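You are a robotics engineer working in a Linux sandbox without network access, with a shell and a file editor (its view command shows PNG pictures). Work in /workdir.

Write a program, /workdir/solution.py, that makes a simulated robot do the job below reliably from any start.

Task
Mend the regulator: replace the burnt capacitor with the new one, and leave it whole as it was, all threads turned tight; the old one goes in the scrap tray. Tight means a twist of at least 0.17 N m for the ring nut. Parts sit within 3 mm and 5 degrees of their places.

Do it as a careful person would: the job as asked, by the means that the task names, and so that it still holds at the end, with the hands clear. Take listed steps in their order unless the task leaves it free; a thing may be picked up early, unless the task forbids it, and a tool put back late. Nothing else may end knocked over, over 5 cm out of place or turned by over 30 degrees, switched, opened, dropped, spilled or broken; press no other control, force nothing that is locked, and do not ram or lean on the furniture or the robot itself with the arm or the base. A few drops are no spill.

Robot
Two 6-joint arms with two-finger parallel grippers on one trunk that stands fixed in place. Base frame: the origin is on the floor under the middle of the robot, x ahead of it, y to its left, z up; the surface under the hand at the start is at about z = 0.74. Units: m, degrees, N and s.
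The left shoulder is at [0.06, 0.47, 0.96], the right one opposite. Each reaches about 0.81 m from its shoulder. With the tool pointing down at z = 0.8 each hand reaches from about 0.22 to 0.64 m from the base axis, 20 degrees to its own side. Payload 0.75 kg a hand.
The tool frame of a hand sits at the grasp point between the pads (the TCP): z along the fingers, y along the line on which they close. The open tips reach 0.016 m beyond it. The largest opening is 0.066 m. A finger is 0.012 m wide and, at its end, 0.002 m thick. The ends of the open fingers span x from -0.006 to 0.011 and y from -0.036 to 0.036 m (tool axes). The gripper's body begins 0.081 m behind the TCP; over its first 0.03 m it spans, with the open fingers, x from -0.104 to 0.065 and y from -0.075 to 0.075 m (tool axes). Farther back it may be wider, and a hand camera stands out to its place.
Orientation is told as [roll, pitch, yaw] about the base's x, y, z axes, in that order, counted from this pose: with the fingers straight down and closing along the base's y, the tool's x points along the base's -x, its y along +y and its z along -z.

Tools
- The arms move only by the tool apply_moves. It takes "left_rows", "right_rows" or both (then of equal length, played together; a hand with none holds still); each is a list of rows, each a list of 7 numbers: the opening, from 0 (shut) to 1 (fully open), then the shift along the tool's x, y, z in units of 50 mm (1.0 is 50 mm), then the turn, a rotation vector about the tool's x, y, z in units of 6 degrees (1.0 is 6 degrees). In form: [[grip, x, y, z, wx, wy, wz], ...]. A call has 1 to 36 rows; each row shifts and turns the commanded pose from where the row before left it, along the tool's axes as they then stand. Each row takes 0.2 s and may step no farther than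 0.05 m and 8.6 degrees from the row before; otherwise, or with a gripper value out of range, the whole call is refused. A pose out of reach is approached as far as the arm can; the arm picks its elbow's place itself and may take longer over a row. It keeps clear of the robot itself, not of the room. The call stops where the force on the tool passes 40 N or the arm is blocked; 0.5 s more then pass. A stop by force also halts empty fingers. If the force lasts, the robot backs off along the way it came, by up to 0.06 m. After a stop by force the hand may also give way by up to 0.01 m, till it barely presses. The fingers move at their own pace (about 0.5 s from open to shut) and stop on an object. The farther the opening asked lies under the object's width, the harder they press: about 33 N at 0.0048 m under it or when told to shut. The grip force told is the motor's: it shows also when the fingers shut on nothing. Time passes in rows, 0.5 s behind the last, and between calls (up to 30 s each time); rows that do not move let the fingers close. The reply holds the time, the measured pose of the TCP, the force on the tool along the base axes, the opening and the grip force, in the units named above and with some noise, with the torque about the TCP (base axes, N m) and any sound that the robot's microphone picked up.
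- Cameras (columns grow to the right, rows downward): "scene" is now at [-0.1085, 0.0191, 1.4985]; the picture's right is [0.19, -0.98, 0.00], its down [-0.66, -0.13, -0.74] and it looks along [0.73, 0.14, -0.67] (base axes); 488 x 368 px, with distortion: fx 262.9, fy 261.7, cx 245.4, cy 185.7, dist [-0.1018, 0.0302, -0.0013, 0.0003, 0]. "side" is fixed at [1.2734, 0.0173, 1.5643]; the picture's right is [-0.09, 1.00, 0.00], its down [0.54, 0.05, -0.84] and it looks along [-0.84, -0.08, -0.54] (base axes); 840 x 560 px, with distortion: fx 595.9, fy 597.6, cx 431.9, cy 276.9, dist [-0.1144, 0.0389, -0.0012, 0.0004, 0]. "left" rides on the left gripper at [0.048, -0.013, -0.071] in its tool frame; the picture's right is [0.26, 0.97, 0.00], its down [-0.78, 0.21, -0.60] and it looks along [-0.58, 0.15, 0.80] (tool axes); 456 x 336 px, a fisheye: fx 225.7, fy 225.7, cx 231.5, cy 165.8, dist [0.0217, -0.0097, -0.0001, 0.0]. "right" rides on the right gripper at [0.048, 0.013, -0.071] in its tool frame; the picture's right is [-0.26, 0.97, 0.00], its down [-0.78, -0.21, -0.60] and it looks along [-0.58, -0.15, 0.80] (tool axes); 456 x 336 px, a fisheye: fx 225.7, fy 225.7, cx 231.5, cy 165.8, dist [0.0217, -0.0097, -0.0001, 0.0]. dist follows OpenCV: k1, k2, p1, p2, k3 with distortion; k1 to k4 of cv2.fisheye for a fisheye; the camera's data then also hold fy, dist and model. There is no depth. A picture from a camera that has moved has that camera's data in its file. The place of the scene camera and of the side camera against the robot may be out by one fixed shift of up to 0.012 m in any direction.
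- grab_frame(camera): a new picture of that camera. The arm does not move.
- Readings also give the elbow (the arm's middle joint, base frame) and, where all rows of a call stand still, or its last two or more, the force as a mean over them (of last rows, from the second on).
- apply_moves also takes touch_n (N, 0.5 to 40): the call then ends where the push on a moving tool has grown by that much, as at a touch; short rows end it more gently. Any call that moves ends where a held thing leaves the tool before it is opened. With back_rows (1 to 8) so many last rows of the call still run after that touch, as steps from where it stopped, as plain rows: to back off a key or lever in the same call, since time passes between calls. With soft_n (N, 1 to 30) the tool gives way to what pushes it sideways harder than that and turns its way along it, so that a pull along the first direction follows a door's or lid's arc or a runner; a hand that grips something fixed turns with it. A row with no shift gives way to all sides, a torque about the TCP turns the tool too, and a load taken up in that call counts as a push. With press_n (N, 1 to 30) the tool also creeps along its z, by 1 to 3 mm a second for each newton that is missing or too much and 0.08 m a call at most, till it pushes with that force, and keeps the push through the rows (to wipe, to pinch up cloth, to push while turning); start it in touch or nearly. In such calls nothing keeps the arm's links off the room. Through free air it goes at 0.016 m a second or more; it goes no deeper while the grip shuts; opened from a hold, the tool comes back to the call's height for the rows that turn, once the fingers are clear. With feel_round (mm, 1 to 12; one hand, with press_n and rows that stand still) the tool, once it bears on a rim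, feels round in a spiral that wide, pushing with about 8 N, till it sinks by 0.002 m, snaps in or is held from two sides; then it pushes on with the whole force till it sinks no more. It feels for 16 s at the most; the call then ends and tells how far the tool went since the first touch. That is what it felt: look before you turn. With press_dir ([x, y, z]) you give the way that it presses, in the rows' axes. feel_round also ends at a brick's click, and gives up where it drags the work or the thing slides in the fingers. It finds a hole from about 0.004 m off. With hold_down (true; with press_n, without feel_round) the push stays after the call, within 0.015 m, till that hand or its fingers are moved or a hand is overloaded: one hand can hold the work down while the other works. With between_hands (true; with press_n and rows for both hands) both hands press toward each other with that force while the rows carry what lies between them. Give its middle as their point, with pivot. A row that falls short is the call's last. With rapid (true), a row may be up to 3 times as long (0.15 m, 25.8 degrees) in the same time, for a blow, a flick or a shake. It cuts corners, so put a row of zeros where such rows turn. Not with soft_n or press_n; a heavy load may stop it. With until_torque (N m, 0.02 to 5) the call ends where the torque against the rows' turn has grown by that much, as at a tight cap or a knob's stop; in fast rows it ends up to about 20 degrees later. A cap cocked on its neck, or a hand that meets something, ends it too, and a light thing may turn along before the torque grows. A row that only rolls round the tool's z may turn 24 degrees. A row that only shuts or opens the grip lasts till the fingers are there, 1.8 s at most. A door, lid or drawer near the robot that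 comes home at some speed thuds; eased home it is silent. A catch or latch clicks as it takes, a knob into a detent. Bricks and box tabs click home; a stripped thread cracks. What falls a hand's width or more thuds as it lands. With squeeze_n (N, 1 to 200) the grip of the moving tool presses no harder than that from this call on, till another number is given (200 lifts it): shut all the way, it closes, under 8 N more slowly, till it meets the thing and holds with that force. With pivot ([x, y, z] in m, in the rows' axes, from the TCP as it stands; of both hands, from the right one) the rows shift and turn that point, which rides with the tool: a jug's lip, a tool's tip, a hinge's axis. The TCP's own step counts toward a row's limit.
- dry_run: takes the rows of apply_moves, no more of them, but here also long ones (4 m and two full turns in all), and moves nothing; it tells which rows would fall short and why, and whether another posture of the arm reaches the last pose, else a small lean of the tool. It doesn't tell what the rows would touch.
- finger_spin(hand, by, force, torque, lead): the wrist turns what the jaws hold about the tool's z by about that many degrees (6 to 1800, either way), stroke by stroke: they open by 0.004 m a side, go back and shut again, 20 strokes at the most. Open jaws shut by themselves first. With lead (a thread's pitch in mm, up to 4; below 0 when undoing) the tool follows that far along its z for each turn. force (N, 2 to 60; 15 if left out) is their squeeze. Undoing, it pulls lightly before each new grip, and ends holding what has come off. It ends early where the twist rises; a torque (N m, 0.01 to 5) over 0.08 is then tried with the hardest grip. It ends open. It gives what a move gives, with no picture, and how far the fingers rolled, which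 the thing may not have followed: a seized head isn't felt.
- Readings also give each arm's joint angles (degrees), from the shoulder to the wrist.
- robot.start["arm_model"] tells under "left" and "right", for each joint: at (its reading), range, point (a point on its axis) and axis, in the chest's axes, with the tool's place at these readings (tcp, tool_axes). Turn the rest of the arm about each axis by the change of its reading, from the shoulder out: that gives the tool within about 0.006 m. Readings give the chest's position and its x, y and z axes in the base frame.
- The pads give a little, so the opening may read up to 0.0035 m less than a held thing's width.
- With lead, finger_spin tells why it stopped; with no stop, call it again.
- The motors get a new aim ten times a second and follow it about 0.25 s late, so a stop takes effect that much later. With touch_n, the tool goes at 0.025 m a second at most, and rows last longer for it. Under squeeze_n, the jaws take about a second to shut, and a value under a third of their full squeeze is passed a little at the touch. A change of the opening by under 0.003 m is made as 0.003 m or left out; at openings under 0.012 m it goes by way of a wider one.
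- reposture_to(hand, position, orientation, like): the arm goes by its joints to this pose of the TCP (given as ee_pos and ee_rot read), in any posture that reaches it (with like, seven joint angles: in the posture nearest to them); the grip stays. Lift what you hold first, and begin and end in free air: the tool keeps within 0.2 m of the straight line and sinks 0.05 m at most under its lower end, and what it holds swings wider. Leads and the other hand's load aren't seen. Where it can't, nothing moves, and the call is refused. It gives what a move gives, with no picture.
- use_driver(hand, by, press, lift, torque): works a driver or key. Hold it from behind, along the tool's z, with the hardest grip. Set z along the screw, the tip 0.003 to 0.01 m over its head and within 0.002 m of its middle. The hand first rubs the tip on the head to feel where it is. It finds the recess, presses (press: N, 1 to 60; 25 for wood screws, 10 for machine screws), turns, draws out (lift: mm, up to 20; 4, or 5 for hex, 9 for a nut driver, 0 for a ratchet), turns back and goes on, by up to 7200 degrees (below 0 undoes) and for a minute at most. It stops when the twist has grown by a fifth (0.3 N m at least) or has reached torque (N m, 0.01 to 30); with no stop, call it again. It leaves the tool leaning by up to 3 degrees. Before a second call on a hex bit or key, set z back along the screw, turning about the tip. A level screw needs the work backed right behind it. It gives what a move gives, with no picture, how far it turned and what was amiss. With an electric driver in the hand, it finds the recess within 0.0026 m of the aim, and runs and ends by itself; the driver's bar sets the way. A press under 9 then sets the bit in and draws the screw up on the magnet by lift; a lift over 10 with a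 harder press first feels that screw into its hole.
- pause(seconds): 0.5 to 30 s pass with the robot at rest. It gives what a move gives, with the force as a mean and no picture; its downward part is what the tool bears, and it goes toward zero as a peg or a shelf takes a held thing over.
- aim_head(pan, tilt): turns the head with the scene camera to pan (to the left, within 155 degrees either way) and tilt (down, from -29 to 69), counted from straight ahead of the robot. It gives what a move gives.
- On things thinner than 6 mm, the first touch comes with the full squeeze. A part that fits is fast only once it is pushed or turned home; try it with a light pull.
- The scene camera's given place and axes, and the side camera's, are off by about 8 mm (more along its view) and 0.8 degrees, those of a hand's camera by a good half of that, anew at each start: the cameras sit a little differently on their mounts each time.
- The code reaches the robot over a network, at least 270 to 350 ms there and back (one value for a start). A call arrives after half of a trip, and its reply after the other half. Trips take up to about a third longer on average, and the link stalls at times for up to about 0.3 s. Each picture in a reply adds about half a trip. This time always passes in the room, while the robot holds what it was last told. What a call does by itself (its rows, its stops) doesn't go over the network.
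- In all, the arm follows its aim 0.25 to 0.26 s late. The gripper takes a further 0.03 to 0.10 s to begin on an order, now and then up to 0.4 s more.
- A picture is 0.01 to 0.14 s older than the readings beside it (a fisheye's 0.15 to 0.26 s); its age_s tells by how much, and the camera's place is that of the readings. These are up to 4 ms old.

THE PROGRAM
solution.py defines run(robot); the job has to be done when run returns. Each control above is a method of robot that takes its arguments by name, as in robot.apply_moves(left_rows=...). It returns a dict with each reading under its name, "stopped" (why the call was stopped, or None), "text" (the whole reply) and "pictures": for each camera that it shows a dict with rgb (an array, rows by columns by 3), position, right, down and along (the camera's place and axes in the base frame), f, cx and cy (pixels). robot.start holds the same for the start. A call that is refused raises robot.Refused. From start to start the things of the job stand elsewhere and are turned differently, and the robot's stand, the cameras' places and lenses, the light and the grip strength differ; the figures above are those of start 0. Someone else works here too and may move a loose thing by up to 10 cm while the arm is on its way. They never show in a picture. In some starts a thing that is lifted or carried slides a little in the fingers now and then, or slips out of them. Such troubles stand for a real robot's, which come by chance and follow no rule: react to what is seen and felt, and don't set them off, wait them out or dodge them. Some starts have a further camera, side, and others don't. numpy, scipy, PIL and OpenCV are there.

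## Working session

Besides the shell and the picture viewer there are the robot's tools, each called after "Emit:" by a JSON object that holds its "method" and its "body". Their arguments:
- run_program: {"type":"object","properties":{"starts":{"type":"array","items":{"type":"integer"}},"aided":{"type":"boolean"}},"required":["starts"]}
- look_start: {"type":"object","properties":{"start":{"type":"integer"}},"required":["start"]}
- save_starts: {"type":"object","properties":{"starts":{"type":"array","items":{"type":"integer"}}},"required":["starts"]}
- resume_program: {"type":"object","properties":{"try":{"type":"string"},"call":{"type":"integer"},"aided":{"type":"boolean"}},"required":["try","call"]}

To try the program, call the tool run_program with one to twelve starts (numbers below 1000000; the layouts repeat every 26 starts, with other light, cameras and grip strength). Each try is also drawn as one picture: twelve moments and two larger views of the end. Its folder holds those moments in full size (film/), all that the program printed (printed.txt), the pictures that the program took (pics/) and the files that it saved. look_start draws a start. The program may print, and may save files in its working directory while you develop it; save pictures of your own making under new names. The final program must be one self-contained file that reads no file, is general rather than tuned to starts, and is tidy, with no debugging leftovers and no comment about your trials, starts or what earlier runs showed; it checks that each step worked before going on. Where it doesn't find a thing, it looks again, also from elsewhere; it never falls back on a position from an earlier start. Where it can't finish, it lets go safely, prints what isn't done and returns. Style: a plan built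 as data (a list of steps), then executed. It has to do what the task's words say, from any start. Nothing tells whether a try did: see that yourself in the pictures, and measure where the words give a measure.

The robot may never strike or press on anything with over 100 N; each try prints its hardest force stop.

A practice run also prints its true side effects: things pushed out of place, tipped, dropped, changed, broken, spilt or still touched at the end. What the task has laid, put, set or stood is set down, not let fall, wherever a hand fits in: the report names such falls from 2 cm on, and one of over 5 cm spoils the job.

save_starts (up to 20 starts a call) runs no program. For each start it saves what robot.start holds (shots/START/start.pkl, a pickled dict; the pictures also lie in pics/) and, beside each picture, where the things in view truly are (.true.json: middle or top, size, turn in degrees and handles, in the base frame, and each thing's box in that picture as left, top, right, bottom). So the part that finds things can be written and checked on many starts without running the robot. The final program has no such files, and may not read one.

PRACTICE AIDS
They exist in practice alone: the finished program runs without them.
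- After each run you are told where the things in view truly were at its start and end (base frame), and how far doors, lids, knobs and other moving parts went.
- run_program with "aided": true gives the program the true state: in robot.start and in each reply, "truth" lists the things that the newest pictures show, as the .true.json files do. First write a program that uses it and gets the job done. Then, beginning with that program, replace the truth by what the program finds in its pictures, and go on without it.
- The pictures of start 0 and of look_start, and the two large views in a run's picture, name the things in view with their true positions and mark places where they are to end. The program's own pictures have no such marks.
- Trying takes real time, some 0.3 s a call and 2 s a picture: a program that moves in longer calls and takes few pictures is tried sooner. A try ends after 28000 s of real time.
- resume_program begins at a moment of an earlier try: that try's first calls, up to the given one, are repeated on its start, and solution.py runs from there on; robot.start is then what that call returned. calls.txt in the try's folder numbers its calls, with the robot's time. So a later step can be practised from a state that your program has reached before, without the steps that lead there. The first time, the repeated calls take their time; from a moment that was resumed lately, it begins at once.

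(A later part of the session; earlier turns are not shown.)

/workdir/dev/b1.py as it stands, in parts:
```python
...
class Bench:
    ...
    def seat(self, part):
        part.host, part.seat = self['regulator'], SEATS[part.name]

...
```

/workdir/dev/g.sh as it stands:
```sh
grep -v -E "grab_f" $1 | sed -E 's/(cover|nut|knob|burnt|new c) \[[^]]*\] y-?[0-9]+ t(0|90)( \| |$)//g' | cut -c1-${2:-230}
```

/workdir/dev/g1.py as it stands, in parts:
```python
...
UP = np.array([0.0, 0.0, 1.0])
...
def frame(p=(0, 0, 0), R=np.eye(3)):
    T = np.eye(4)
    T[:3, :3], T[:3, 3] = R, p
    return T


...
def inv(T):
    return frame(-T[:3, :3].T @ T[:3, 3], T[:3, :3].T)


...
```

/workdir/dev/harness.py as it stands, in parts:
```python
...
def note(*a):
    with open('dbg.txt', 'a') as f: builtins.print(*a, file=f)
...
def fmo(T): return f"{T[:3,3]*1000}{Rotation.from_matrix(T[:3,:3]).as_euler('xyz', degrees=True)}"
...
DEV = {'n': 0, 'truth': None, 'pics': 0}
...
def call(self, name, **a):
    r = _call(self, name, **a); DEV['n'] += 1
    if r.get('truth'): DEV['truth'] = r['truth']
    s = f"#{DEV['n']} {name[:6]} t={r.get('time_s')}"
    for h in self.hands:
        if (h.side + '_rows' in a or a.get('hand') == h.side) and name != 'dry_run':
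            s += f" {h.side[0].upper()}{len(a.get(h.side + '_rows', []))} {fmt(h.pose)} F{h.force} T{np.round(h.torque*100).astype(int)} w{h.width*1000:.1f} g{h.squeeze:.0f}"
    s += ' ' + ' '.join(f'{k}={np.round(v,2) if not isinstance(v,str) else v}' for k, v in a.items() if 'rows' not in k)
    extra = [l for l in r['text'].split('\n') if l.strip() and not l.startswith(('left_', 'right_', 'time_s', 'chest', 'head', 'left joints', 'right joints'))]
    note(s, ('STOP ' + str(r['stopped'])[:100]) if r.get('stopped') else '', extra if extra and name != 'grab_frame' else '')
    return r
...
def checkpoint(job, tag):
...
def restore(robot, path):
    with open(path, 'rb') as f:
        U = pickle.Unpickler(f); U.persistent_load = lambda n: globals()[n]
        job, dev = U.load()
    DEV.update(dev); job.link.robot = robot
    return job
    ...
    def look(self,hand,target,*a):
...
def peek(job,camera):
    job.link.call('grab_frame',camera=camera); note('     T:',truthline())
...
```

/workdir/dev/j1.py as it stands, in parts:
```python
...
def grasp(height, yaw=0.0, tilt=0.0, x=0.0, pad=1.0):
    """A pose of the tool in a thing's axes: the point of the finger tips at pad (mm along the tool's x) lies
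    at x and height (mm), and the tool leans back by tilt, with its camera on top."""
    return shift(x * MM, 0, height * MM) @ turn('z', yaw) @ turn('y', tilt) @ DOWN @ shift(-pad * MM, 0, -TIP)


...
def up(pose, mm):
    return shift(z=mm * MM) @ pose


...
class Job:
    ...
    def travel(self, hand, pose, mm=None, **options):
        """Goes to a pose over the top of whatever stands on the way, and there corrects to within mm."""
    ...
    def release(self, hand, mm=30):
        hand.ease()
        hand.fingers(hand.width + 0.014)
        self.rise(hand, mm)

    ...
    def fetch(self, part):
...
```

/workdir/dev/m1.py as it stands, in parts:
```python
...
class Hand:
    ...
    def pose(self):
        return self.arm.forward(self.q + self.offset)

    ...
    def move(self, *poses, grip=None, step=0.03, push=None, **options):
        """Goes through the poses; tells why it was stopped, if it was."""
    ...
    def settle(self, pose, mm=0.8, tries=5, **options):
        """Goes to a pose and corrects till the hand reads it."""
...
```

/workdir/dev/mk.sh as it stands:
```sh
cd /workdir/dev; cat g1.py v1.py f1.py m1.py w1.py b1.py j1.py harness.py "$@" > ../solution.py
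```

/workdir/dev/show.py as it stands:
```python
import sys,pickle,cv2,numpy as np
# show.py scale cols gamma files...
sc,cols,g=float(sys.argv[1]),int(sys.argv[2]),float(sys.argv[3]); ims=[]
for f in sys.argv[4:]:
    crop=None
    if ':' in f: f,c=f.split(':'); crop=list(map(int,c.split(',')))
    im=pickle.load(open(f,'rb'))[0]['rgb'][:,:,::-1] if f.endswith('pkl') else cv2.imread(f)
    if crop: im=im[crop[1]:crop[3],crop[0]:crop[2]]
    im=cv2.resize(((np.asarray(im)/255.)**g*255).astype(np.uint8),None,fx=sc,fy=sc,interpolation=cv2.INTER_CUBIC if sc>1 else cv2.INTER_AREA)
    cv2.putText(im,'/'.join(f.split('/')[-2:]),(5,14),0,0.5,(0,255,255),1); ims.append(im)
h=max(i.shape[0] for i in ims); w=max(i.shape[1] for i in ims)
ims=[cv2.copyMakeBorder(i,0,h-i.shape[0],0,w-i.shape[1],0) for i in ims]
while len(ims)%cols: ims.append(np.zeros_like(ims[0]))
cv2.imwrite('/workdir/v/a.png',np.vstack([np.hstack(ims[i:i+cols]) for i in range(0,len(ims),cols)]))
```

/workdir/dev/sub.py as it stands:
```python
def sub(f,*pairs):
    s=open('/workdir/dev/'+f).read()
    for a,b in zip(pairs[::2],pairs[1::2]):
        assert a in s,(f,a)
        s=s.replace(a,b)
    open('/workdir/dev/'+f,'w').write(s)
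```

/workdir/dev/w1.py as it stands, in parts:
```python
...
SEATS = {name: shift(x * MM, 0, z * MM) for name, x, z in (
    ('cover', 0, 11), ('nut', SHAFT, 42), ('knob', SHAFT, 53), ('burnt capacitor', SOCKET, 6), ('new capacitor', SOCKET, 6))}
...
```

View /workdir/runs/021_start0/film.png

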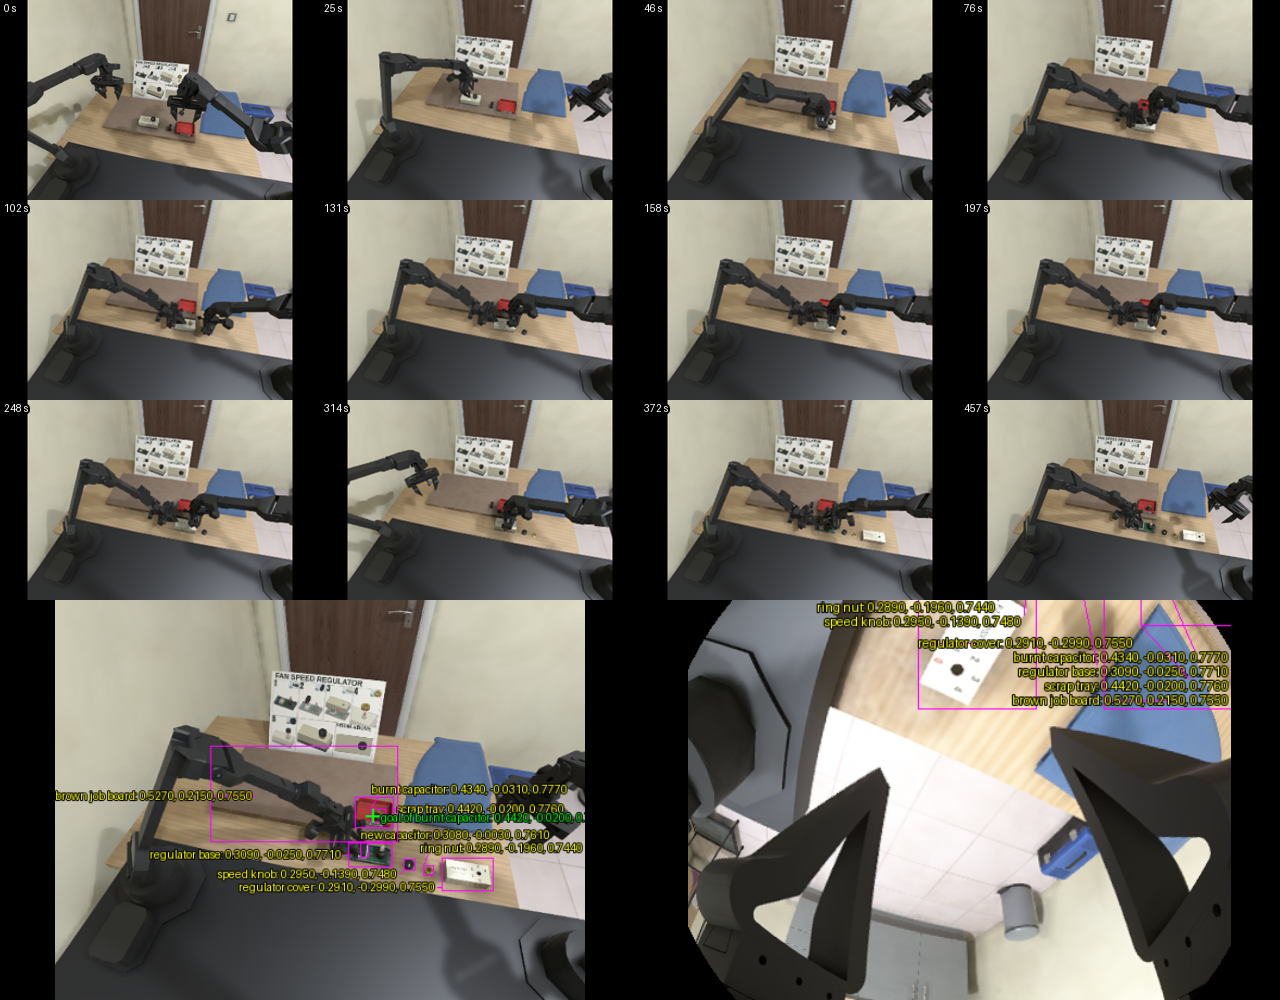

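```bash
cd /workdir; cat runs/020*/dbg.txt | cut -c1-230 | sed -n '170,300p'; cat runs/020*/printed.txt | tail -20; cat start0/pics/000_scene.true.json 2>/dev/null | head -50; ls start0/pics shots/0 shots/0/pics
```

```text
#129 apply_ t=249.5 R4 [316.8 -55.3 809.2][  0.    0.  -89.7] F[-3.9 -4.8  0.5] T[-12  -3   4] w35.4 g0   
#130 apply_ t=250.7 R1 [316.6 -55.1 809.3][ -0.1   0.1 -89.7] F[-5.3 -9.3 -1. ] T[30 -8 -6] w23.5 g33   
#131 apply_ t=253.3 R9 [320.8 -58.9 809.9][ 0.2  0.3 89.8] F[-3.3 -6.6 -0.1] T[-13  15  -5] w23.5 g33   
#132 apply_ t=254.6 R1 [319.4 -57.8 810. ][ 0.3  0.2 90.3] F[-4.1 -5.6  0.1] T[-29   5   7] w36.3 g0   
#133 apply_ t=257.2 R9 [320.6 -55.3 811.8][ -0.    0.2 -89.2] F[-4.  -6.5  0. ] T[ 24 -13  -2] w36.3 g0   
#134 apply_ t=258.8 R4 [318.  -57.4 808.2][ -0.2   0.  -90.2] F[2.  3.3 2. ] T[-25  22  -1] w36.3 g0   
#135 apply_ t=260.1 R1 [318.5 -57.8 808. ][ -0.1  -0.1 -90. ] F[ 0.2 -1.9  2.3] T[13 -6 -2] w23.7 g33   
#136 apply_ t=262.7 R9 [318.1 -55.9 808.9][-0.1 -0.2 89.9] F[4.3 7.  2.3] T[-25  11   4] w23.7 g33   
#137 apply_ t=263.9 R1 [317.  -57.1 807.5][-0. -0. 90.] F[3.2 3.8 1.3] T[-5 10 -3] w35.7 g0   
#138 apply_ t=266.5 R9 [316.2 -58.3 806.1][ -0.1  -0.3 -89.7] F[-0.4  0.1 -0.3] T[-2 -5  8] w35.7 g0   
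#139 grab_f t=None camera=right  
     T: cover seat[0 0 0] y0 t0 | new c [427  75 766] y-90 t0 | nut seat[0 0 9] y-10 t0 | knob [ 295 -139  740] y-94 t0 | regul [312 -25 740] y-89 t0
     look right regulator True {'board': 0.91, 'tray': 0.56, 'regul': 0.49, 'knob': 0.52} off [ 7.6 -5.   1.2 -2.5  1.9 -3.9] rel [-1.8 -0.1  0.3 -0.3 -0.1  0.1] err [ 5.9 -0.9 -0.7]
#140 apply_ t=268.9 R4 [315.9 -58.1 806.4][ -0.5  -0.5 -89.9] F[ 3.8  7.9 -5.8] T[20 -2 -7] w35.7 g0   
#141 apply_ t=270.1 R1 [317.  -58.5 806.8][ -0.2  -0.6 -89.9] F[ 7.3 11.3  0.1] T[-27  22  -9] w23.7 g33   
#142 apply_ t=273.0 R10 [319.1 -54.3 839.3][  0.5   0.8 -89.7] F[ 0.6  2.2 -7.3] T[ 23 -25   6] w23.7 g33   
#143 grab_f t=None camera=right  
     T: cover seat[0 0 0] y0 t0 | new c [427  75 766] y-90 t0 | nut seat[-4  3 41] y-9 t2 | knob [ 295 -139  740] y-94 t0 | regul [311 -25 740] y-90 t0
     grip nut 0.67 moved [-0.9 -0.   0.7 -0.  -0.   0. ] seat [ 1.9 -0.  16.5]
     search regulator [317.2 -11.1 740. ][  0.    0.  -90.5] 0.33
     look right regulator True {'board': 0.78, 'tray': 0.5, 'regul': 0.45, 'knob': 0.46} off [ 8.3 -5.1  0.5 -2.7  1.9 -3.9] rel [ 0.1  1.8 -1.1  0.  -0.3  0.6] err [ 6.1 -0.6 -0.3]
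#144 apply_ t=280.0 R12 [ 294.2 -197.1  766.4][ -0.5  -0.7 -90.1] F[1.6 1.6 4.9] T[-32  18   6] w23.7 g33   
#145 apply_ t=282.2 R7 [ 293.2 -198.2  755.3][ -0.3  -0.8 -90.1] F[-1.  -1.3 16.8] T[-37  54  -9] w23.7 g32   
#146 apply_ t=283.4 R2 [ 294.8 -196.6  755.8][  0.1  -0.6 -90. ] F[ 0.5 -0.6 -8.4] T[ 4 -7  7] w23.7 g33   
#147 apply_ t=284.6 R1 [ 295.  -195.3  756.6][  0.1  -0.3 -90.2] F[ 0.   1.  -8.6] T[  8 -15  11] w37.5 g0   
#148 apply_ t=286.9 R7 [ 295.6 -194.5  787.6][  0.2  -0.3 -90.3] F[ 1.2  0.9 -6.7] T[ 13 -16  13] w37.5 g0   
== checkpoint 148 removenut
===== remove ['cover']
#149 apply_ t=288.9 L6 [317.9  34.8 819. ][-0.6 47.7 87.5] F[ 8.2 -6.6 -8.7] T[-24  25 -13] w0.0 g26   
#150 apply_ t=293.7 L18 [299.8 381.  982.8][-0.8  0.3 45.1] F[ 8.7 -3.9  0.6] T[-21 -31   5] w66.0 g0   
#151 apply_ t=296.9 R12 [318.4 -25.8 849.7][ -0.1  -0.5 -90.2] F[ -6.3 -13.3  -0.3] T[ 26 -12   3] w65.5 g0   
#152 grab_f t=None camera=right  
     T: cover seat[0 0 0] y0 t0 | new c [427  75 766] y-90 t0 | nut [ 289 -196  740] y-99 t0 | knob [ 295 -139  740] y-94 t0 | regul [311 -25 740] y-90 t0
     look right regulator True {'board': 0.77, 'tray': 0.35, 'regul': 0.54, 'nut': 0.39, 'knob': 0.55} off [ 7.7 -5.4 -0.6 -2.   0.7 -3.6] rel [-1.9 -0.2 -1.2  1.2  0.8  0.2] err [ 5.9 -1.7 -0.2]
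#153 apply_ t=299.7 R5 [314.6 -32.6 799.3][ -0.4  -0.7 -90.5] F[-0.2  0.1  3.7] T[-32   7   7] w65.5 g0   
#154 grab_f t=None camera=right  
     T: cover seat[0 0 0] y0 t0 | new c [427  75 766] y-90 t0 | nut [ 289 -196  740] y-99 t0 | knob [ 295 -139  740] y-94 t0 | regul [311 -25 740] y-90 t0
     search regulator [316.8 -27.  740. ][  0.    0.  -90.3] 0.41
     look right regulator True {'board': 0.77, 'regul': 0.41, 'nut': 0.61, 'knob': 0.52} off [ 7.9 -5.9 -0.4 -2.   0.9 -3.6] rel [ 0.4  0.5  0.5 -0.3  0.1 -0. ] err [ 5.8 -2.  -0.3]
#155 apply_ t=306.6 R4 [317.8 -28.8 803.7][ -0.3   0.1 -90.4] F[ -5.8 -10.7   1.4] T[11  2 -2] w65.5 g0   
#156 apply_ t=308.3 R4 [317.1 -26.4 803.5][  0.3   0.2 -90. ] F[3.3 6.8 0. ] T[-23  22  -5] w65.5 g0   
#157 apply_ t=309.9 R4 [316.3 -28.1 803.7][  0.   -0.2 -90. ] F[ 3.4  7.8 -3.4] T[15  5 -7] w65.5 g0   
#158 apply_ t=312.0 R6 [315.1 -28.2 780.7][ -0.3  -0.2 -90.4] F[1.9 0.5 4.6] T[-27  19  -2] w65.5 g0   
#159 apply_ t=313.6 R4 [316.7 -29.7 780.8][ -0.3  -0.3 -90.3] F[-0.8 -1.6 -4.7] T[23  0 -6] w65.5 g0   
#160 apply_ t=315.2 R4 [318.2 -28.6 781.4][  0.    0.1 -90.4] F[ 7.1 13.  -5.5] T[-23  23  -6] w65.5 g0   
#161 apply_ t=316.9 R4 [316.1 -27.5 781.8][  0.   -0.  -90.4] F[ 1.7  2.2 -6.4] T[32 -6 -5] w65.5 g0   
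#162 apply_ t=318.6 R1 [316.7 -27.  783.7][  0.   -0.  -90.5] F[-0.8 -2.6  0.9] T[35 -5 -3] w56.8 g33   
#163 apply_ t=322.2 R14 [317.5 -24.7 851.5][  0.8   1.1 -90.1] F[ 1.1  2.4 -7.3] T[ 25 -21   1] w56.8 g33   
#164 grab_f t=None camera=right  
     T: cover [312 -22 819] y-89 t1 | new c [427  75 766] y-90 t0 | nut [ 289 -196  740] y-99 t0 | knob [ 295 -139  740] y-94 t0 | regul [312 -22 740] y-89 t0
     grip cover 0.41 moved [ 0.6  0.  -1.1  0.  -0.8  0.2] seat [ 0.6  0.  31.6]
     search regulator [350.7 -32.8 740. ][  0.    0.  -91.7] 0.28
     look right regulator False {'board': 0.8, 'tray': 0.36} off [ 7.8 -5.7  0.1 -1.8  0.8 -3.5] rel [-0.4 -0.2  0.2  0.2  0.1  0.1] err [ 4.8 -5.  -1.3]
#165 apply_ t=329.5 R17 [ 292.8 -301.1  782.8][ -0.4   1.1 -90.4] F[1.7 0.8 4.9] T[-24  25  13] w56.8 g33   
#166 apply_ t=331.7 R7 [ 293.5 -301.   771.4][ -0.2   0.8 -90.1] F[-6.5 -4.5 19.8] T[ -7  44 -13] w56.8 g33   
#167 apply_ t=332.9 R2 [ 295.1 -299.8  772. ][  0.3   0.9 -89.8] F[ 1.9  1.1 -3. ] T[-40  35   9] w56.8 g33   
#168 apply_ t=334.1 R1 [ 295.6 -299.8  772.2][  0.4   0.9 -90. ] F[ 0.2 -1.1 -7.4] T[ 13 -10  -6] w66.0 g0   
#169 apply_ t=336.4 R7 [ 296.6 -299.2  804.3][  1.    1.3 -89.9] F[ 1.3  0.  -9.4] T[ 25 -21  -8] w66.0 g0   
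== checkpoint 169 removecove
===== remove ['burnt capacitor']
#170 apply_ t=338.2 L5 [297.3 381.8 999.8][-1.2  0.  45.1] F[ 0.7  0.5 -6.7] T[ -8 -34  -2] w66.0 g0   
#171 apply_ t=342.9 L19 [317.8  29.4 803.6][ 0.2 47.1 89.9] F[-4.8  6.3  5.1] T[ -5   5 -17] w66.0 g0   
#172 grab_f t=None camera=left  
     T: cover [ 291 -299  740] y-89 t0 | new c [427  75 766] y-90 t0 | nut [ 289 -196  740] y-99 t0 | knob [ 295 -139  740] y-94 t0 | burnt seat[0 0 0] y0 t0 | regul [312 -22 740] y-89 t0
     look left regulator True {'board': 0.69, 'regul': 0.49, 'knob': 0.78} off [ 3.2 -1.3 -2.9  1.4 -1.9 -0.2] rel [ 3.9 -1.4  1.  -0.1  0.5 -0.8] err [ 5.2 -3.2 -0.8]
#173 apply_ t=345.3 L4 [318.4  31.1 781.8][-0.3 48.1 89.8] F[ 1.  -1.9  3.8] T[ 27 -17  16] w0.0 g26   
#174 apply_ t=347.4 L6 [318.6  31.8 772.4][-0.  48.2 90.7] F[-2.1  2.8  4.8] T[ 32 -21  10] w0.0 g26   
#175 apply_ t=349.0 L4 [315.3  30.  769.5][-0.5 48.  89.6] F[-4.9  6.5  4.3] T[ 3  3 10] w0.0 g26   
#176 apply_ t=350.7 L4 [317.   29.8 770.6][-0.1 48.1 89.9] F[-1.9  0.5 -5.8] T[18 -5 20] w0.0 g26   
#177 apply_ t=353.3 L9 [316.7  31.2 764.8][ 1.3 48.4 91.7] F[-1.8  1.  18.1] T[-5 -6 17] w0.0 g26   
#178 apply_ t=357.2 R15 [315.7 -16.5 843.9][ -0.4  34.1 -89.6] F[-5.8 -8.3  2.1] T[ 2 16  4] w66.0 g0   
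#179 grab_f t=None camera=right  
     T: cover [ 291 -299  740] y-89 t0 | new c [427  75 766] y-90 t0 | nut [ 289 -196  740] y-99 t0 | knob [ 295 -139  740] y-94 t0 | burnt seat[0 0 0] y0 t0 | regul [312 -22 740] y-89 t0
     look right regulator True {'board': 0.65, 'tray': 0.73, 'regul': 0.55, 'nut': 0.49, 'knob': 0.32} off [ 5.8 -2.6  0.3 -0.7  2.9 -2.2] rel [ 4.7  1.3  0.6  0.2 -0.4 -0.6] err [ 5.3 -2.  -0.9]
#180 apply_ t=359.9 R5 [316.7 -16.2 798.7][ -0.3  34.4 -90.1] F[ 0.2 -1.7  4.5] T[-9 26 29] w66.0 g0   
#181 grab_f t=None camera=right  
     T: cover [ 291 -299  740] y-89 t0 | new c [427  75 766] y-90 t0 | nut [ 289 -196  740] y-99 t0 | knob [ 295 -139  740] y-94 t0 | burnt seat[0 0 0] y0 t0 | regul [312 -22 740] y-89 t0
     look right regulator True {'board': 0.69, 'tray': 0.39, 'regul': 0.57, 'knob': 0.43} off [ 5.3 -2.3  0.4 -0.1  2.8 -2. ] rel [ 1.5  0.6 -0.3  0.2 -0.  -0.2] err [ 4.9 -1.9 -0.8]
#182 apply_ t=362.6 R5 [316.1 -15.4 778.8][ -0.2  35.  -90.1] F[-4.  -6.3  4.5] T[-7 24 29] w54.1 g0   
#183 apply_ t=364.3 R4 [318.4 -12.1 779.4][  0.3  35.5 -89.4] F[-4.4 -5.4  4.6] T[ -5 -35 -12] w54.1 g0   
#184 apply_ t=365.9 R4 [317.  -14.  777.8][  0.1  34.9 -89.7] F[ 6.1  9.1 -8.8] T[ 2 34 15] w54.1 g0   
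#185 apply_ t=367.6 R1 [316.8 -14.3 777.8][  0.2  34.6 -89.8] F[ 5.7  7.5 -3.6] T[ 7 26  8] w34.7 g33   
#186 apply_ t=372.1 R18 [315.3 -14.3 807.1][  0.1  34.6 -89.8] F[-1.   0.3 -7.5] T[ 10 -22 -26] w34.7 g33   ['heard: pop']
#187 apply_ t=375.7 R14 [435.1 -30.5 857.7][  -0.4   34.5 -130.6] F[-6.7 -8.4  0.5] T[ 29 -20  -4] w34.7 g33   
#188 grab_f t=None camera=right  
     T: cover [ 291 -299  740] y-89 t0 | new c [427  75 766] y-90 t0 | nut [ 289 -196  740] y-99 t0 | knob [ 295 -139  740] y-94 t0 | burnt [435 -15 825] y-129 t1 | regul [309 -27 740] y-90 t0
     grip burnt capacitor 0.86 moved [-0.7 -0.   0.7 -0.  -0.2 -0. ] seat [-8.6 -0.  33.9]
     look right tray True {'board': 0.46, 'tray': 0.91, 'regul': 0.44, 'knob': 0.45, 'new c': 0.7} off [ 8.  -7.6 -2.1  0.7  2.6 -3. ] rel [-1.2 -2.5 -0.2 -0.6  1.2  0.1] err [ 5.8 -2.7 -0.5]
#189 apply_ t=378.4 R5 [440.8 -36.4 805.9][  -0.8   34.6 -130.9] F[1.4 0.8 4.6] T[-28  23   1] w34.7 g33   
#190 apply_ t=379.6 R4 [442.8 -33.5 809.9][  -0.8   34.8 -130.9] F[-1.2 -3.1 -5.1] T[ 30 -15  -7] w34.7 g33   ['right hand out of reach, approached as far as the arm can: row 2 (row 2: joint 6 at its end (1 is at the shoulder); sh
#191 apply_ t=381.2 R4 [441.3 -35.9 808. ][  -0.7   34.5 -130.9] F[ 9.7  9.3 -8.5] T[15 -1 -5] w34.7 g33   
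#192 apply_ t=382.5 R4 [441.3 -35.9 808.3][  -0.7   34.5 -130.8] F[ 4.2  6.2 -5.3] T[-11   1   6] w34.7 g33   ['right hand out of reach, approached as far as the arm can: row 2 (row 2: joint 6 at its end (1 is at the shoulder); sh
#193 apply_ t=384.1 R4 [443.9 -33.3 812.2][  -0.6   35.1 -130.9] F[ 0.4  0.  -7.7] T[ 24 -25   0] w34.7 g33   
#194 apply_ t=385.3 R4 [443.4 -33.9 811.5][  -0.3   34.9 -130.7] F[ 7.5  5.4 -6.8] T[ 30 -15  -2] w34.7 g33   ['right hand out of reach, approached as far as the arm can: row 2 (row 2: joint 6 at its end (1 is at the shoulder); sh
#195 apply_ t=387.6 R7 [441.4 -35.3 797.4][  -0.7   34.8 -130.9] F[-3.4 -4.8  9.3] T[-26  22  -2] w34.7 g33   
#196 apply_ t=388.8 R2 [442.  -35.3 797.8][  -0.5   35.  -131. ] F[ 1.1  0.6 -2.6] T[22 -8 -6] w34.7 g33   
#197 apply_ t=390.0 R1 [442.4 -35.5 798. ][  -0.3   35.  -130.8] F[ 0.2 -1.5 -1.7] T[11  2 -6] w48.8 g0   
#198 apply_ t=392.2 R7 [440.8 -33.6 827.3][  -1.1   35.  -131. ] F[ 1.9  1.  -8. ] T[ 28 -18  -6] w48.8 g0   
== checkpoint 198 removeburn
#199 apply_ t=394.2 R6 [440.7 -34.5 851.1][  -1.3   34.9 -131. ] F[ 0.6  1.  -8.6] T[ 30 -15  -7] w48.8 g0   
#200 apply_ t=399.7 R22 [ 289.8 -315.2  983.3][  0.9  -0.7 -46.2] F[7.4 5.4 0.2] T[ 30 -20  -2] w65.8 g0   
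#201 apply_ t=402.9 L12 [434.3  85.6 866. ][-0.2 34.3 88.6] F[-10.7   6.3  -0.5] T[ -6 -28  27] w29.7 g0   
#202 grab_f t=None camera=left  
     T: cover [ 291 -299  740] y-89 t0 | new c [427  75 766] y-90 t0 | nut [ 289 -196  740] y-99 t0 | knob [ 295 -139  740] y-94 t0 | burnt [434 -31 768] y50 t90 | regul [427  24 817] y-90 t13
     search new capacitor [400.6  51.9 766. ][  0.   0. -63.] 0.38
     look left new capacitor True {'board': 0.53, 'knob': 0.83, 'new c': 0.38} off [ 6.4 -3.3  2.5  0.1 -2.2 -0.3] rel [ -2.1  44.3   2.   -0.4  -0.1 -29.1] err [-25.6 -22.6  27.6]
#203 apply_ t=407.4 L11 [393.5  66.9 866.2][  0.2  34.7 117.9] F[ 10.7 -10.   -7.4] T[18 40 -6] w29.7 g0   
#204 grab_f t=None camera=left  
     T: cover [ 291 -299  740] y-89 t0 | new c [427  75 766] y-90 t0 | nut [ 289 -196  740] y-99 t0 | knob [ 295 -139  740] y-94 t0 | burnt [434 -31 768] y50 t90 | regul [417  14 814] y-61 t14
     search new capacitor [422.6  52.1 766. ][  0.    0.  -68.8] 0.35
     look left new capacitor True {'board': 0.43, 'tray': 0.37, 'nut': 0.82, 'knob': 0.77, 'new c': 0.37} off [ 4.3 -3.9  7.5 -0.4 -2.4 -0.8] rel [-10.6 -20.8   1.8   0.2   0.1   3.7] err [ -4.5 -22.4  23.8]
#205 apply_ t=411.0 L6 [417.7  63.2 865.2][  0.1  34.6 114. ] F[-8.9  7.9  0.5] T[-15 -18  23] w29.7 g0   
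#206 grab_f t=None camera=left  
     T: cover [ 291 -299  740] y-89 t0 | new c [427  75 766] y-90 t0 | nut [ 289 -196  740] y-99 t0 | knob [ 295 -139  740] y-94 t0 | burnt [434 -31 768] y50 t90 | regul [439   6 810] y-64 t14
     search new capacitor [433.5  74.6 766. ][  0.    0.  -88.8] 0.64
     look left new capacitor True {'board': 0.61, 'tray': 0.32, 'nut': 0.76, 'knob': 0.78, 'new c': 0.63} off [ 5.4 -3.1  6.8 -0.2 -2.3 -0.5] rel [ 23.  -15.4  -0.2  -0.1  -0.1  23.9] err [ 7.1 -0.5 -0. ]
#207 apply_ t=415.4 L10 [432.   86.8 865.7][ 0.1 34.7 90.1] F[-11.3   7.6  -0.1] T[ 11 -39  15] w29.9 g0   
#208 grab_f t=None camera=left  
     T: cover [ 291 -299  740] y-89 t0 | new c seat[-30   2 -50] y-2 t0 | nut [ 289 -196  740] y-99 t0 | knob [ 295 -139  740] y-94 t0 | burnt [434 -31 768] y50 t90 | regul [427  23 810] y-88 t15
     search new capacitor [428.5  72.6 766. ][  0.    0.  -88.9] 0.4
     look left new capacitor True {'board': 0.68, 'knob': 0.81, 'new c': 0.38} off [ 6.7 -1.4  3.9 -0.1 -2.3 -0.3] rel [-2.   6.9 -0.3 -0.1 -0.3 -1.2] err [ 1.4 -2.7  1.2]
#209 apply_ t=418.7 L5 [427.8  85.9 824.3][-0.  35.4 91. ] F[-0.5  0.4  6.5] T[-8 -4 -4] w30.4 g0   
#210 grab_f t=None camera=left  
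     T: cover [ 291 -299  740] y-89 t0 | new c seat[-28   7 -29] y-3 t3 | nut [ 289 -196  740] y-99 t0 | knob [ 295 -139  740] y-94 t0 | burnt [434 -31 768] y-92 t90 | regul [423  24 789] y-87 t4
     search new capacitor [440.1  60.2 766. ][  0.   0. -88.] 0.46
     look left new capacitor True {'board': 0.66, 'knob': 0.8, 'new c': 0.45} off [ 7.3 -1.3  5.   0.6 -2.3 -0.4] rel [-12.2 -11.    1.4   0.1   0.6  -0.9] err [ 13.6 -13.4   2. ]
Traceback (most recent call last):
  File "solution.py", line 1177, in run
    h=j.fetch(j.bench['new capacitor']); DEV.pop('pic',None); checkpoint(j,'fetched')
  File "solution.py", line 1072, in fetch
    self.take(hand, part, grip)
    ~~~~~~~~~^^^^^^^^^^^^^^^^^^
  File "solution.py", line 952, in take
    self.reach(hand, thing, grip)
    ~~~~~~~~~~^^^^^^^^^^^^^^^^^^^
  File "solution.py", line 945, in reach
    self.sight(hand, thing, where, (top + 55, max(top, 15) + 8), grip=1.0)
    ~~~~~~~~~~^^^^^^^^^^^^^^^^^^^^^^^^^^^^^^^^^^^^^^^^^^^^^^^^^^^^^^^^^^^^
  File "solution.py", line 918, in sight
    raise Trouble(f'the {thing.name} could not be made out')
<run_path>.Trouble: the new capacitor could not be made out
shots/0:
pics
start.pkl

shots/0/pics:
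000_left.json
000_left.png
000_left.true.json
000_right.json
000_right.png
000_right.true.json
000_scene.json
000_scene.png
000_scene.true.json
000_side.json
000_side.png
000_side.true.json

start0/pics:
000_left.json
000_left.png
000_right.json
000_right.png
000_scene.json
000_scene.png
000_side.json
000_side.png
```

```bash
cd /workdir; cat > dev/x1.py <<'EOF'
def run(robot):
    j=restore(robot,'/workdir/runs/021_start0/ck_215_hover.pkl'); L,R=j.left,j.right; b=j.bench
    part=b['new capacitor']; hand=L
    where=lambda: j.regulator.pose@SEATS[part.name]@inv(part.seat)
    rel=lambda: note('   at',fmo(inv(j.regulator.pose@SEATS[part.name])@part.pose))
    hand.settle(up(where(),10),0.8,tries=4); rel()
    hand.move(up(where(),4),step=0.002); rel()
    for f in (3,7,12,16):
        hand.move(frame(np.r_[where()[:2,3],hand.pose[2,3]],where()[:3,:3]),push=-f*UP); rel()
        if 'snap' in DEV['text']: break
    b.seat(part); j.release(hand,45); b.look(hand,j.regulator); DEV.pop('pic',None); checkpoint(j,'cap')
    j.travel(L,j.regulator.pose@grasp(50,180,55,-130,-1),grip=1.0); b.look(L,j.regulator)
    part=b['cover']; hand=R
    j.fetch(part); DEV.pop('pic',None); checkpoint(j,'cover')
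    j.travel(R,up(where(),70)); b.look(R,j.regulator,0); b.look(L,j.regulator,0); rel()
    j.travel(R,up(where(),30),1.0); b.look(R,j.regulator,0); b.look(L,j.regulator,0); rel(); DEV.pop('pic',None); checkpoint(j,'hover')
    for z in (15,10,6,3,0):
        R.move(up(where(),z),step=0.003); rel(); peek(j,'left')
EOF
python - <<'EOF'
import sys; sys.path.insert(0,'dev')
from sub import sub
sub('harness.py',"    if r.get('truth'): DEV['truth'] = r['truth']\n","    if r.get('truth'): DEV['truth'] = r['truth']\n    DEV['text'] = r['text']\n")
EOF
sh dev/mk.sh x1.py
```

```text
(no output)
```

Emit:
{"method": "resume_program", "body": {"try": "021_start0", "call": 215, "aided": true}}

```text
start 0: the program ran to its end; ended at 500 s after 47 calls; force stops 0; side effects: regulator base was pushed out of place; regulator cover is still touched; picture: runs/022_start0/film.png
truly, at the start (base frame, m): regulator cover middle [0.442, 0.215, 0.79], turned -90.0 degrees; new capacitor middle [0.427, 0.075, 0.781], turned -90.0 degrees; ring nut middle [0.442, 0.185, 0.81], turned -90.0 degrees; speed knob middle [0.442, 0.185, 0.825], turned -90.0 degrees; scrap tray top [0.442, -0.02, 0.768], turned -90.0 degrees; scrap tray middle [0.442, -0.02, 0.776], turned -90.0 degrees; regulator base middle [0.442, 0.215, 0.795], turned -90.0 degrees; brown job board middle [0.527, 0.215, 0.755], turned -90.0 degrees
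truly, at the end (base frame, m): regulator cover middle [0.309, -0.022, 0.767], turned -88.0 degrees; new capacitor middle [0.309, 0.0, 0.761], turned -88.0 degrees; ring nut middle [0.289, -0.196, 0.744], turned -99.0 degrees; speed knob middle [0.295, -0.139, 0.748], turned -94.0 degrees; burnt capacitor middle [0.434, -0.031, 0.777], turned -118.0 degrees; scrap tray top [0.442, -0.02, 0.768], turned -90.0 degrees; regulator base middle [0.309, -0.022, 0.771], turned -88.0 degrees; scrap tray middle [0.442, -0.02, 0.776], turned -90.0 degrees; brown job board middle [0.527, 0.215, 0.755], turned -90.0 degrees
```

```bash
cd /workdir; sh dev/g.sh runs/022*/dbg.txt 260; ls runs/022*; cd runs/022*; python ../../dev/show.py 0.7 3 1 l_*.jpg
```

```text
#216 apply_ t=427.0 L4 [314.8   4.1 790.4][-0.7 35.7 89.2] F[-2.2  4.6  4.7] T[ 10  26 -30] w34.7 g33   
#217 apply_ t=428.7 L4 [313.1   6.4 785. ][-0.3 34.9 89.1] F[-2.3  3.   2.4] T[ -6 -25  20] w34.7 g33   
#218 apply_ t=430.3 L4 [312.5   8.3 785.4][-0.5 35.  89.3] F[ 7.5 -9.1 -9.2] T[  2  28 -23] w34.7 g33   
#219 apply_ t=431.9 L4 [313.7   7.2 787.5][-0.7 35.1 89.1] F[-0.5 -0.3 -9.1] T[ -8 -25  28] w34.7 g33   
   at [-1.1 -0.1  9.4][0.2 0.2 0.1]
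#220 apply_ t=433.9 L6 [314.6   6.7 782.4][-0.2 35.3 89.1] F[-6.7  7.5  6.4] T[ -7 -15  12] w34.7 g34   
   at [-0.5  0.6  4.5][-0.3 -0.1 -0.1]
#221 apply_ t=436.1 L7 [314.9   6.1 781. ][-0.6 35.3 89.1] F[ 1.3 -1.3  8.7] T[ -2  23 -29] w34.7 g33   
   at [0.  1.1 3. ][0.1 0.  0.1]
#222 apply_ t=438.6 L8 [314.4   6.5 778.7][-0.2 35.3 89.4] F[ 0.6 -1.4 12.3] T[ -6 -20   1] w34.7 g32   
   at [-0.3  0.4  0.7][-0.3 -0.1  0.2]
#223 apply_ t=441.0 L8 [313.6   7.3 776.3][-0.4 34.7 89.7] F[ 0.3  0.1 16.9] T[-25 -20   5] w34.7 g33   ['heard: snap']
   at [-1.4 -0.2 -1.8][-0.1  0.6  0.5]
#224 apply_ t=442.4 L3 [312.8   7.5 776.6][-0.4 34.7 89.5] F[ 6.1 -7.3 -0.9] T[ -4  30 -16] w34.7 g33   
#225 apply_ t=444.0 L1 [312.9   7.8 776.4][-0.2 34.5 89.6] F[-0.2  0.3  0. ] T[ 1 -8  6] w48.8 g0   
#226 apply_ t=446.5 L8 [312.1   8.2 823.2][-0.7 34.4 88.6] F[ 2.2 -3.1 -7.2] T[ 5 -5 -5] w48.8 g0   
     T: new c seat[ 0  0 -1] y0 t0 | regul [308 -23 740] y-89 t0
     look left regulator True {'board': 0.56, 'tray': 0.35, 'regul': 0.58, 'knob': 0.75} off [ 4.2 -4.9  1.3 -0.3 -2.3 -0.4] rel [ 2.1  0.9  0.2 -0.  -0.1 -1.3] err [ 5.8 -3.   0. ]
== checkpoint 227 cap
#228 apply_ t=450.2 L10 [310.2 115.9 800.1][ 0.  55.2 90.8] F[-6.   4.1  6.2] T[36 -9  4] w65.8 g0   
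     T: new c seat[ 0  0 -1] y0 t0 | regul [308 -23 740] y-89 t0
     look left regulator True {'board': 0.79, 'tray': 0.65, 'regul': 0.54} off [ 1.   0.2 -5.3  1.8 -0.7 -0.6] rel [-0.6  1.4 -0.7 -0.3  0.2  0.3] err [ 5.7 -2.7  0.1]
#230 apply_ t=454.0 R11 [ 294.3 -302.6  839.8][ -0.5  -0.6 -90. ] F[1.3 0.4 4.4] T[-16  32 -11] w65.8 g0   
     T: new c seat[ 0  0 -1] y0 t0 | regul [308 -23 740] y-89 t0
     look right cover True {'cover': 0.84} off [ 1.9 -3.8  0.5  0.2  1.7 -3.7] rel [ 4.8  4.4  0.   0.3 -0.6 -0.1] err [ 0.2  1.4 -0.9]
#232 apply_ t=456.4 R5 [ 291.2 -300.3  794.8][ -0.4   0.1 -89.9] F[1.6 0.7 4.3] T[-26  22   7] w65.8 g0   
     T: new c seat[ 0  0 -1] y0 t0 | regul [308 -23 740] y-89 t0
     look right cover True {'cover': 0.67} off [ 1.8 -3.1  0.5 -0.3  1.6 -3.8] rel [-1.7 -1.3  0.5 -0.1 -0.3  0.2] err [ 0.7  0.9 -1.2]
#234 apply_ t=458.6 R4 [ 290.2 -298.8  791.3][  0.1  -0.1 -90.1] F[2.9 1.4 2.1] T[-17  24   2] w65.8 g0   
#235 apply_ t=460.2 R4 [ 292.3 -297.5  795.4][  0.    0.2 -90. ] F[-1.5  0.5 -9.1] T[ 15 -28  10] w65.8 g0   
#236 apply_ t=461.8 R4 [ 290.5 -301.4  791.8][  0.1  -0.  -90.6] F[2.1 0.9 3.7] T[-16  33  -8] w65.8 g0   
#237 apply_ t=463.4 R4 [ 292.6 -297.7  793.1][ -0.   -0.2 -90.2] F[-5.4 -4.7  2.5] T[ 25 -20  -6] w65.8 g0   
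#238 apply_ t=465.0 R4 [ 292.6 -299.6  794.2][  0.1   0.1 -89.8] F[ 6.5  5.9 -5.8] T[-24  20  11] w65.8 g0   
#239 apply_ t=466.6 R4 [ 290.5 -299.4  792.8][ -0.2   0.1 -90.4] F[-3.1 -2.   2.3] T[ 24 -20  -5] w65.8 g0   
#240 apply_ t=468.7 R6 [ 288.9 -300.2  770.2][ -0.4  -0.2 -90.1] F[1.3 1.4 5.2] T[-19  30  -5] w65.8 g0   
#241 apply_ t=470.3 R4 [ 291.1 -299.4  770.8][  0.   -0.1 -90. ] F[-4.6 -2.3  2.9] T[-16  25 -10] w65.8 g0   
#242 apply_ t=472.0 R1 [ 292.7 -299.   771. ][  0.2   0.  -89.9] F[-3.4 -2.9  3.7] T[-25  25   0] w56.8 g33   
#243 apply_ t=474.5 R8 [ 296.2 -295.4  793.8][  0.6   0.5 -89.8] F[ 0.3  0.5 -8.6] T[ 13 -30   6] w56.8 g33   
== checkpoint 243 cover
#244 apply_ t=478.3 R15 [310.2 -29.1 847. ][  0.3  -0.5 -88.5] F[ -6.5 -13.1  -0.5] T[ 29 -11   2] w56.8 g33   
     T: cover [308 -29 815] y-88 t1 | new c seat[ 0  0 -1] y0 t0 | regul [308 -23 740] y-89 t0
     grip cover 0.48 moved [-0.7  0.1 -0.7  0.1  0.5  0.2] seat [ 0.2  0.1 30.3]
     look right regulator False {'board': 0.47} off [ 9.1 -5.3  1.9 -0.1  2.1 -3.2] rel [ 0.1  4.6  1.5 -0.2  0.6  0.1] err [ 5.7 -2.7  0.1]
     T: cover [308 -29 815] y-88 t1 | new c seat[ 0  0 -1] y0 t0 | regul [308 -23 740] y-89 t0
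     look left regulator True {'board': 0.68, 'tray': 0.67, 'regul': 0.57} off [ 0.6  0.4 -5.5  1.9 -0.8 -0.6] rel [-0.1  0.3 -0.2  0.1  0.  -0. ] err [ 5.  -2.6  0.1]
   at [ 3.3  1.8 67.2][-0.2  0.6 -0. ]
#247 apply_ t=481.5 R5 [315.  -28.2 809.8][  0.2  -0.8 -88.6] F[1.3 1.  3.6] T[-23  22  -9] w56.8 g33   
#248 apply_ t=483.1 R4 [314.1 -25.7 811.6][  0.3  -0.6 -88.5] F[-1.5 -3.7 -4.1] T[ 16 -23   8] w56.8 g33   
#249 apply_ t=484.8 R4 [312.9 -26.2 810.2][  0.3  -0.6 -88.6] F[ 7.3 14.2 -3.7] T[-34   5   3] w56.8 g32   
#250 apply_ t=486.4 R4 [312.4 -25.3 811.2][  0.3  -0.5 -88.6] F[ 0.  -0.8 -6.1] T[ 27 -25   8] w56.8 g33   
     T: cover seat[ 2 -2 26] y0 t2 | new c seat[ 0  0 -1] y0 t0 | regul [308 -23 740] y-89 t0
     grip cover 0.6 moved [ 0.1 -0.1  0.5 -0.  -0.2 -0.2] seat [ 0.2 -0.1 30.9]
     look right regulator False {'board': 0.9, 'tray': 0.56, 'nut': 0.4} off [ 8.2 -7.2  3.6 -0.6  2.1 -2.9] rel [ 1.9 -1.3  2.  -0.1 -0.5  0.4] err [ 5.  -2.6  0.1]
     T: cover seat[ 2 -2 27] y0 t2 | new c seat[ 0  0 -1] y0 t0 | regul [308 -23 740] y-89 t0
     look left regulator True {'board': 0.64, 'tray': 0.67, 'regul': 0.51} off [ 0.5  0.5 -5.5  1.9 -1.  -0.6] rel [ 0.1 -0.3 -0.   0.2  0.  -0. ] err [ 5.3 -2.4  0.1]
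   at [ 2.1 -2.2 31.4][-0.1 -0.7  0.4]
== checkpoint 252 hover
#253 apply_ t=490.5 R9 [311.6 -27.  794.5][  0.2  -0.8 -88.3] F[-3.1 -4.4  2.3] T[-27   9   7] w56.8 g33   
   at [ 1.8 -1.7 12.6][-0.1 -0.5  0.3]
     T: cover seat[ 1 -1  8] y0 t1 | new c seat[ 0  0 -1] y0 t0 | regul [307 -24 740] y-89 t0
#255 apply_ t=492.8 R5 [312.7 -23.8 792.4][  0.3   0.  -88.8] F[-1.2 -3.2  2.5] T[-32  12   1] w56.8 g33   
   at [-1.9 -0.4 10.6][ 0.   0.4 -0.2]
     T: cover seat[-1  0  7] y1 t1 | new c seat[ 0 -1 -1] y0 t0 | regul [307 -22 740] y-90 t0
#257 apply_ t=495.1 R5 [312.9 -24.5 789.5][  0.2   0.  -88.8] F[1.7 1.2 3.1] T[-28  19 -10] w56.8 g33   
   at [-1.2 -0.3  7.7][-0.1  0.4 -0.2]
     T: cover seat[0 0 4] y1 t1 | new c seat[ 0 -1 -1] y0 t0 | regul [307 -22 740] y-90 t0
#259 apply_ t=497.4 R5 [313.5 -25.2 785.8][  0.2  -0.4 -88.7] F[ -6.2 -12.1   5.1] T[49  9  2] w56.8 g32   
   at [-0.2  0.3  4. ][-0.1 -0.  -0.1]
     T: cover seat[0 0 0] y0 t1 | new c seat[ 0 -1 -1] y0 t0 | regul [308 -23 740] y-89 t0
#261 apply_ t=499.7 R5 [315.  -24.  785.6][  0.7  -0.  -88. ] F[2.1 3.5 7.3] T[-19  30   7] w56.8 g33   
   at [-1.6  2.1  3.8][0.4 0.3 0.6]
     T: cover seat[0 0 0] y0 t1 | new c seat[ 0  1 -1] y0 t0 | regul [309 -22 740] y-88 t0
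calls.txt
ck_227_cap.pkl
ck_243_cover.pkl
ck_252_hover.pkl
dbg.txt
film
film.png
k_227.pkl
k_229.pkl
k_231.pkl
k_233.pkl
k_245.pkl
k_246.pkl
k_251.pkl
k_252.pkl
l_227.jpg
l_229.jpg
l_231.jpg
l_233.jpg
l_245.jpg
l_246.jpg
l_251.jpg
l_252.jpg
pics
printed.txt
solution.py
```

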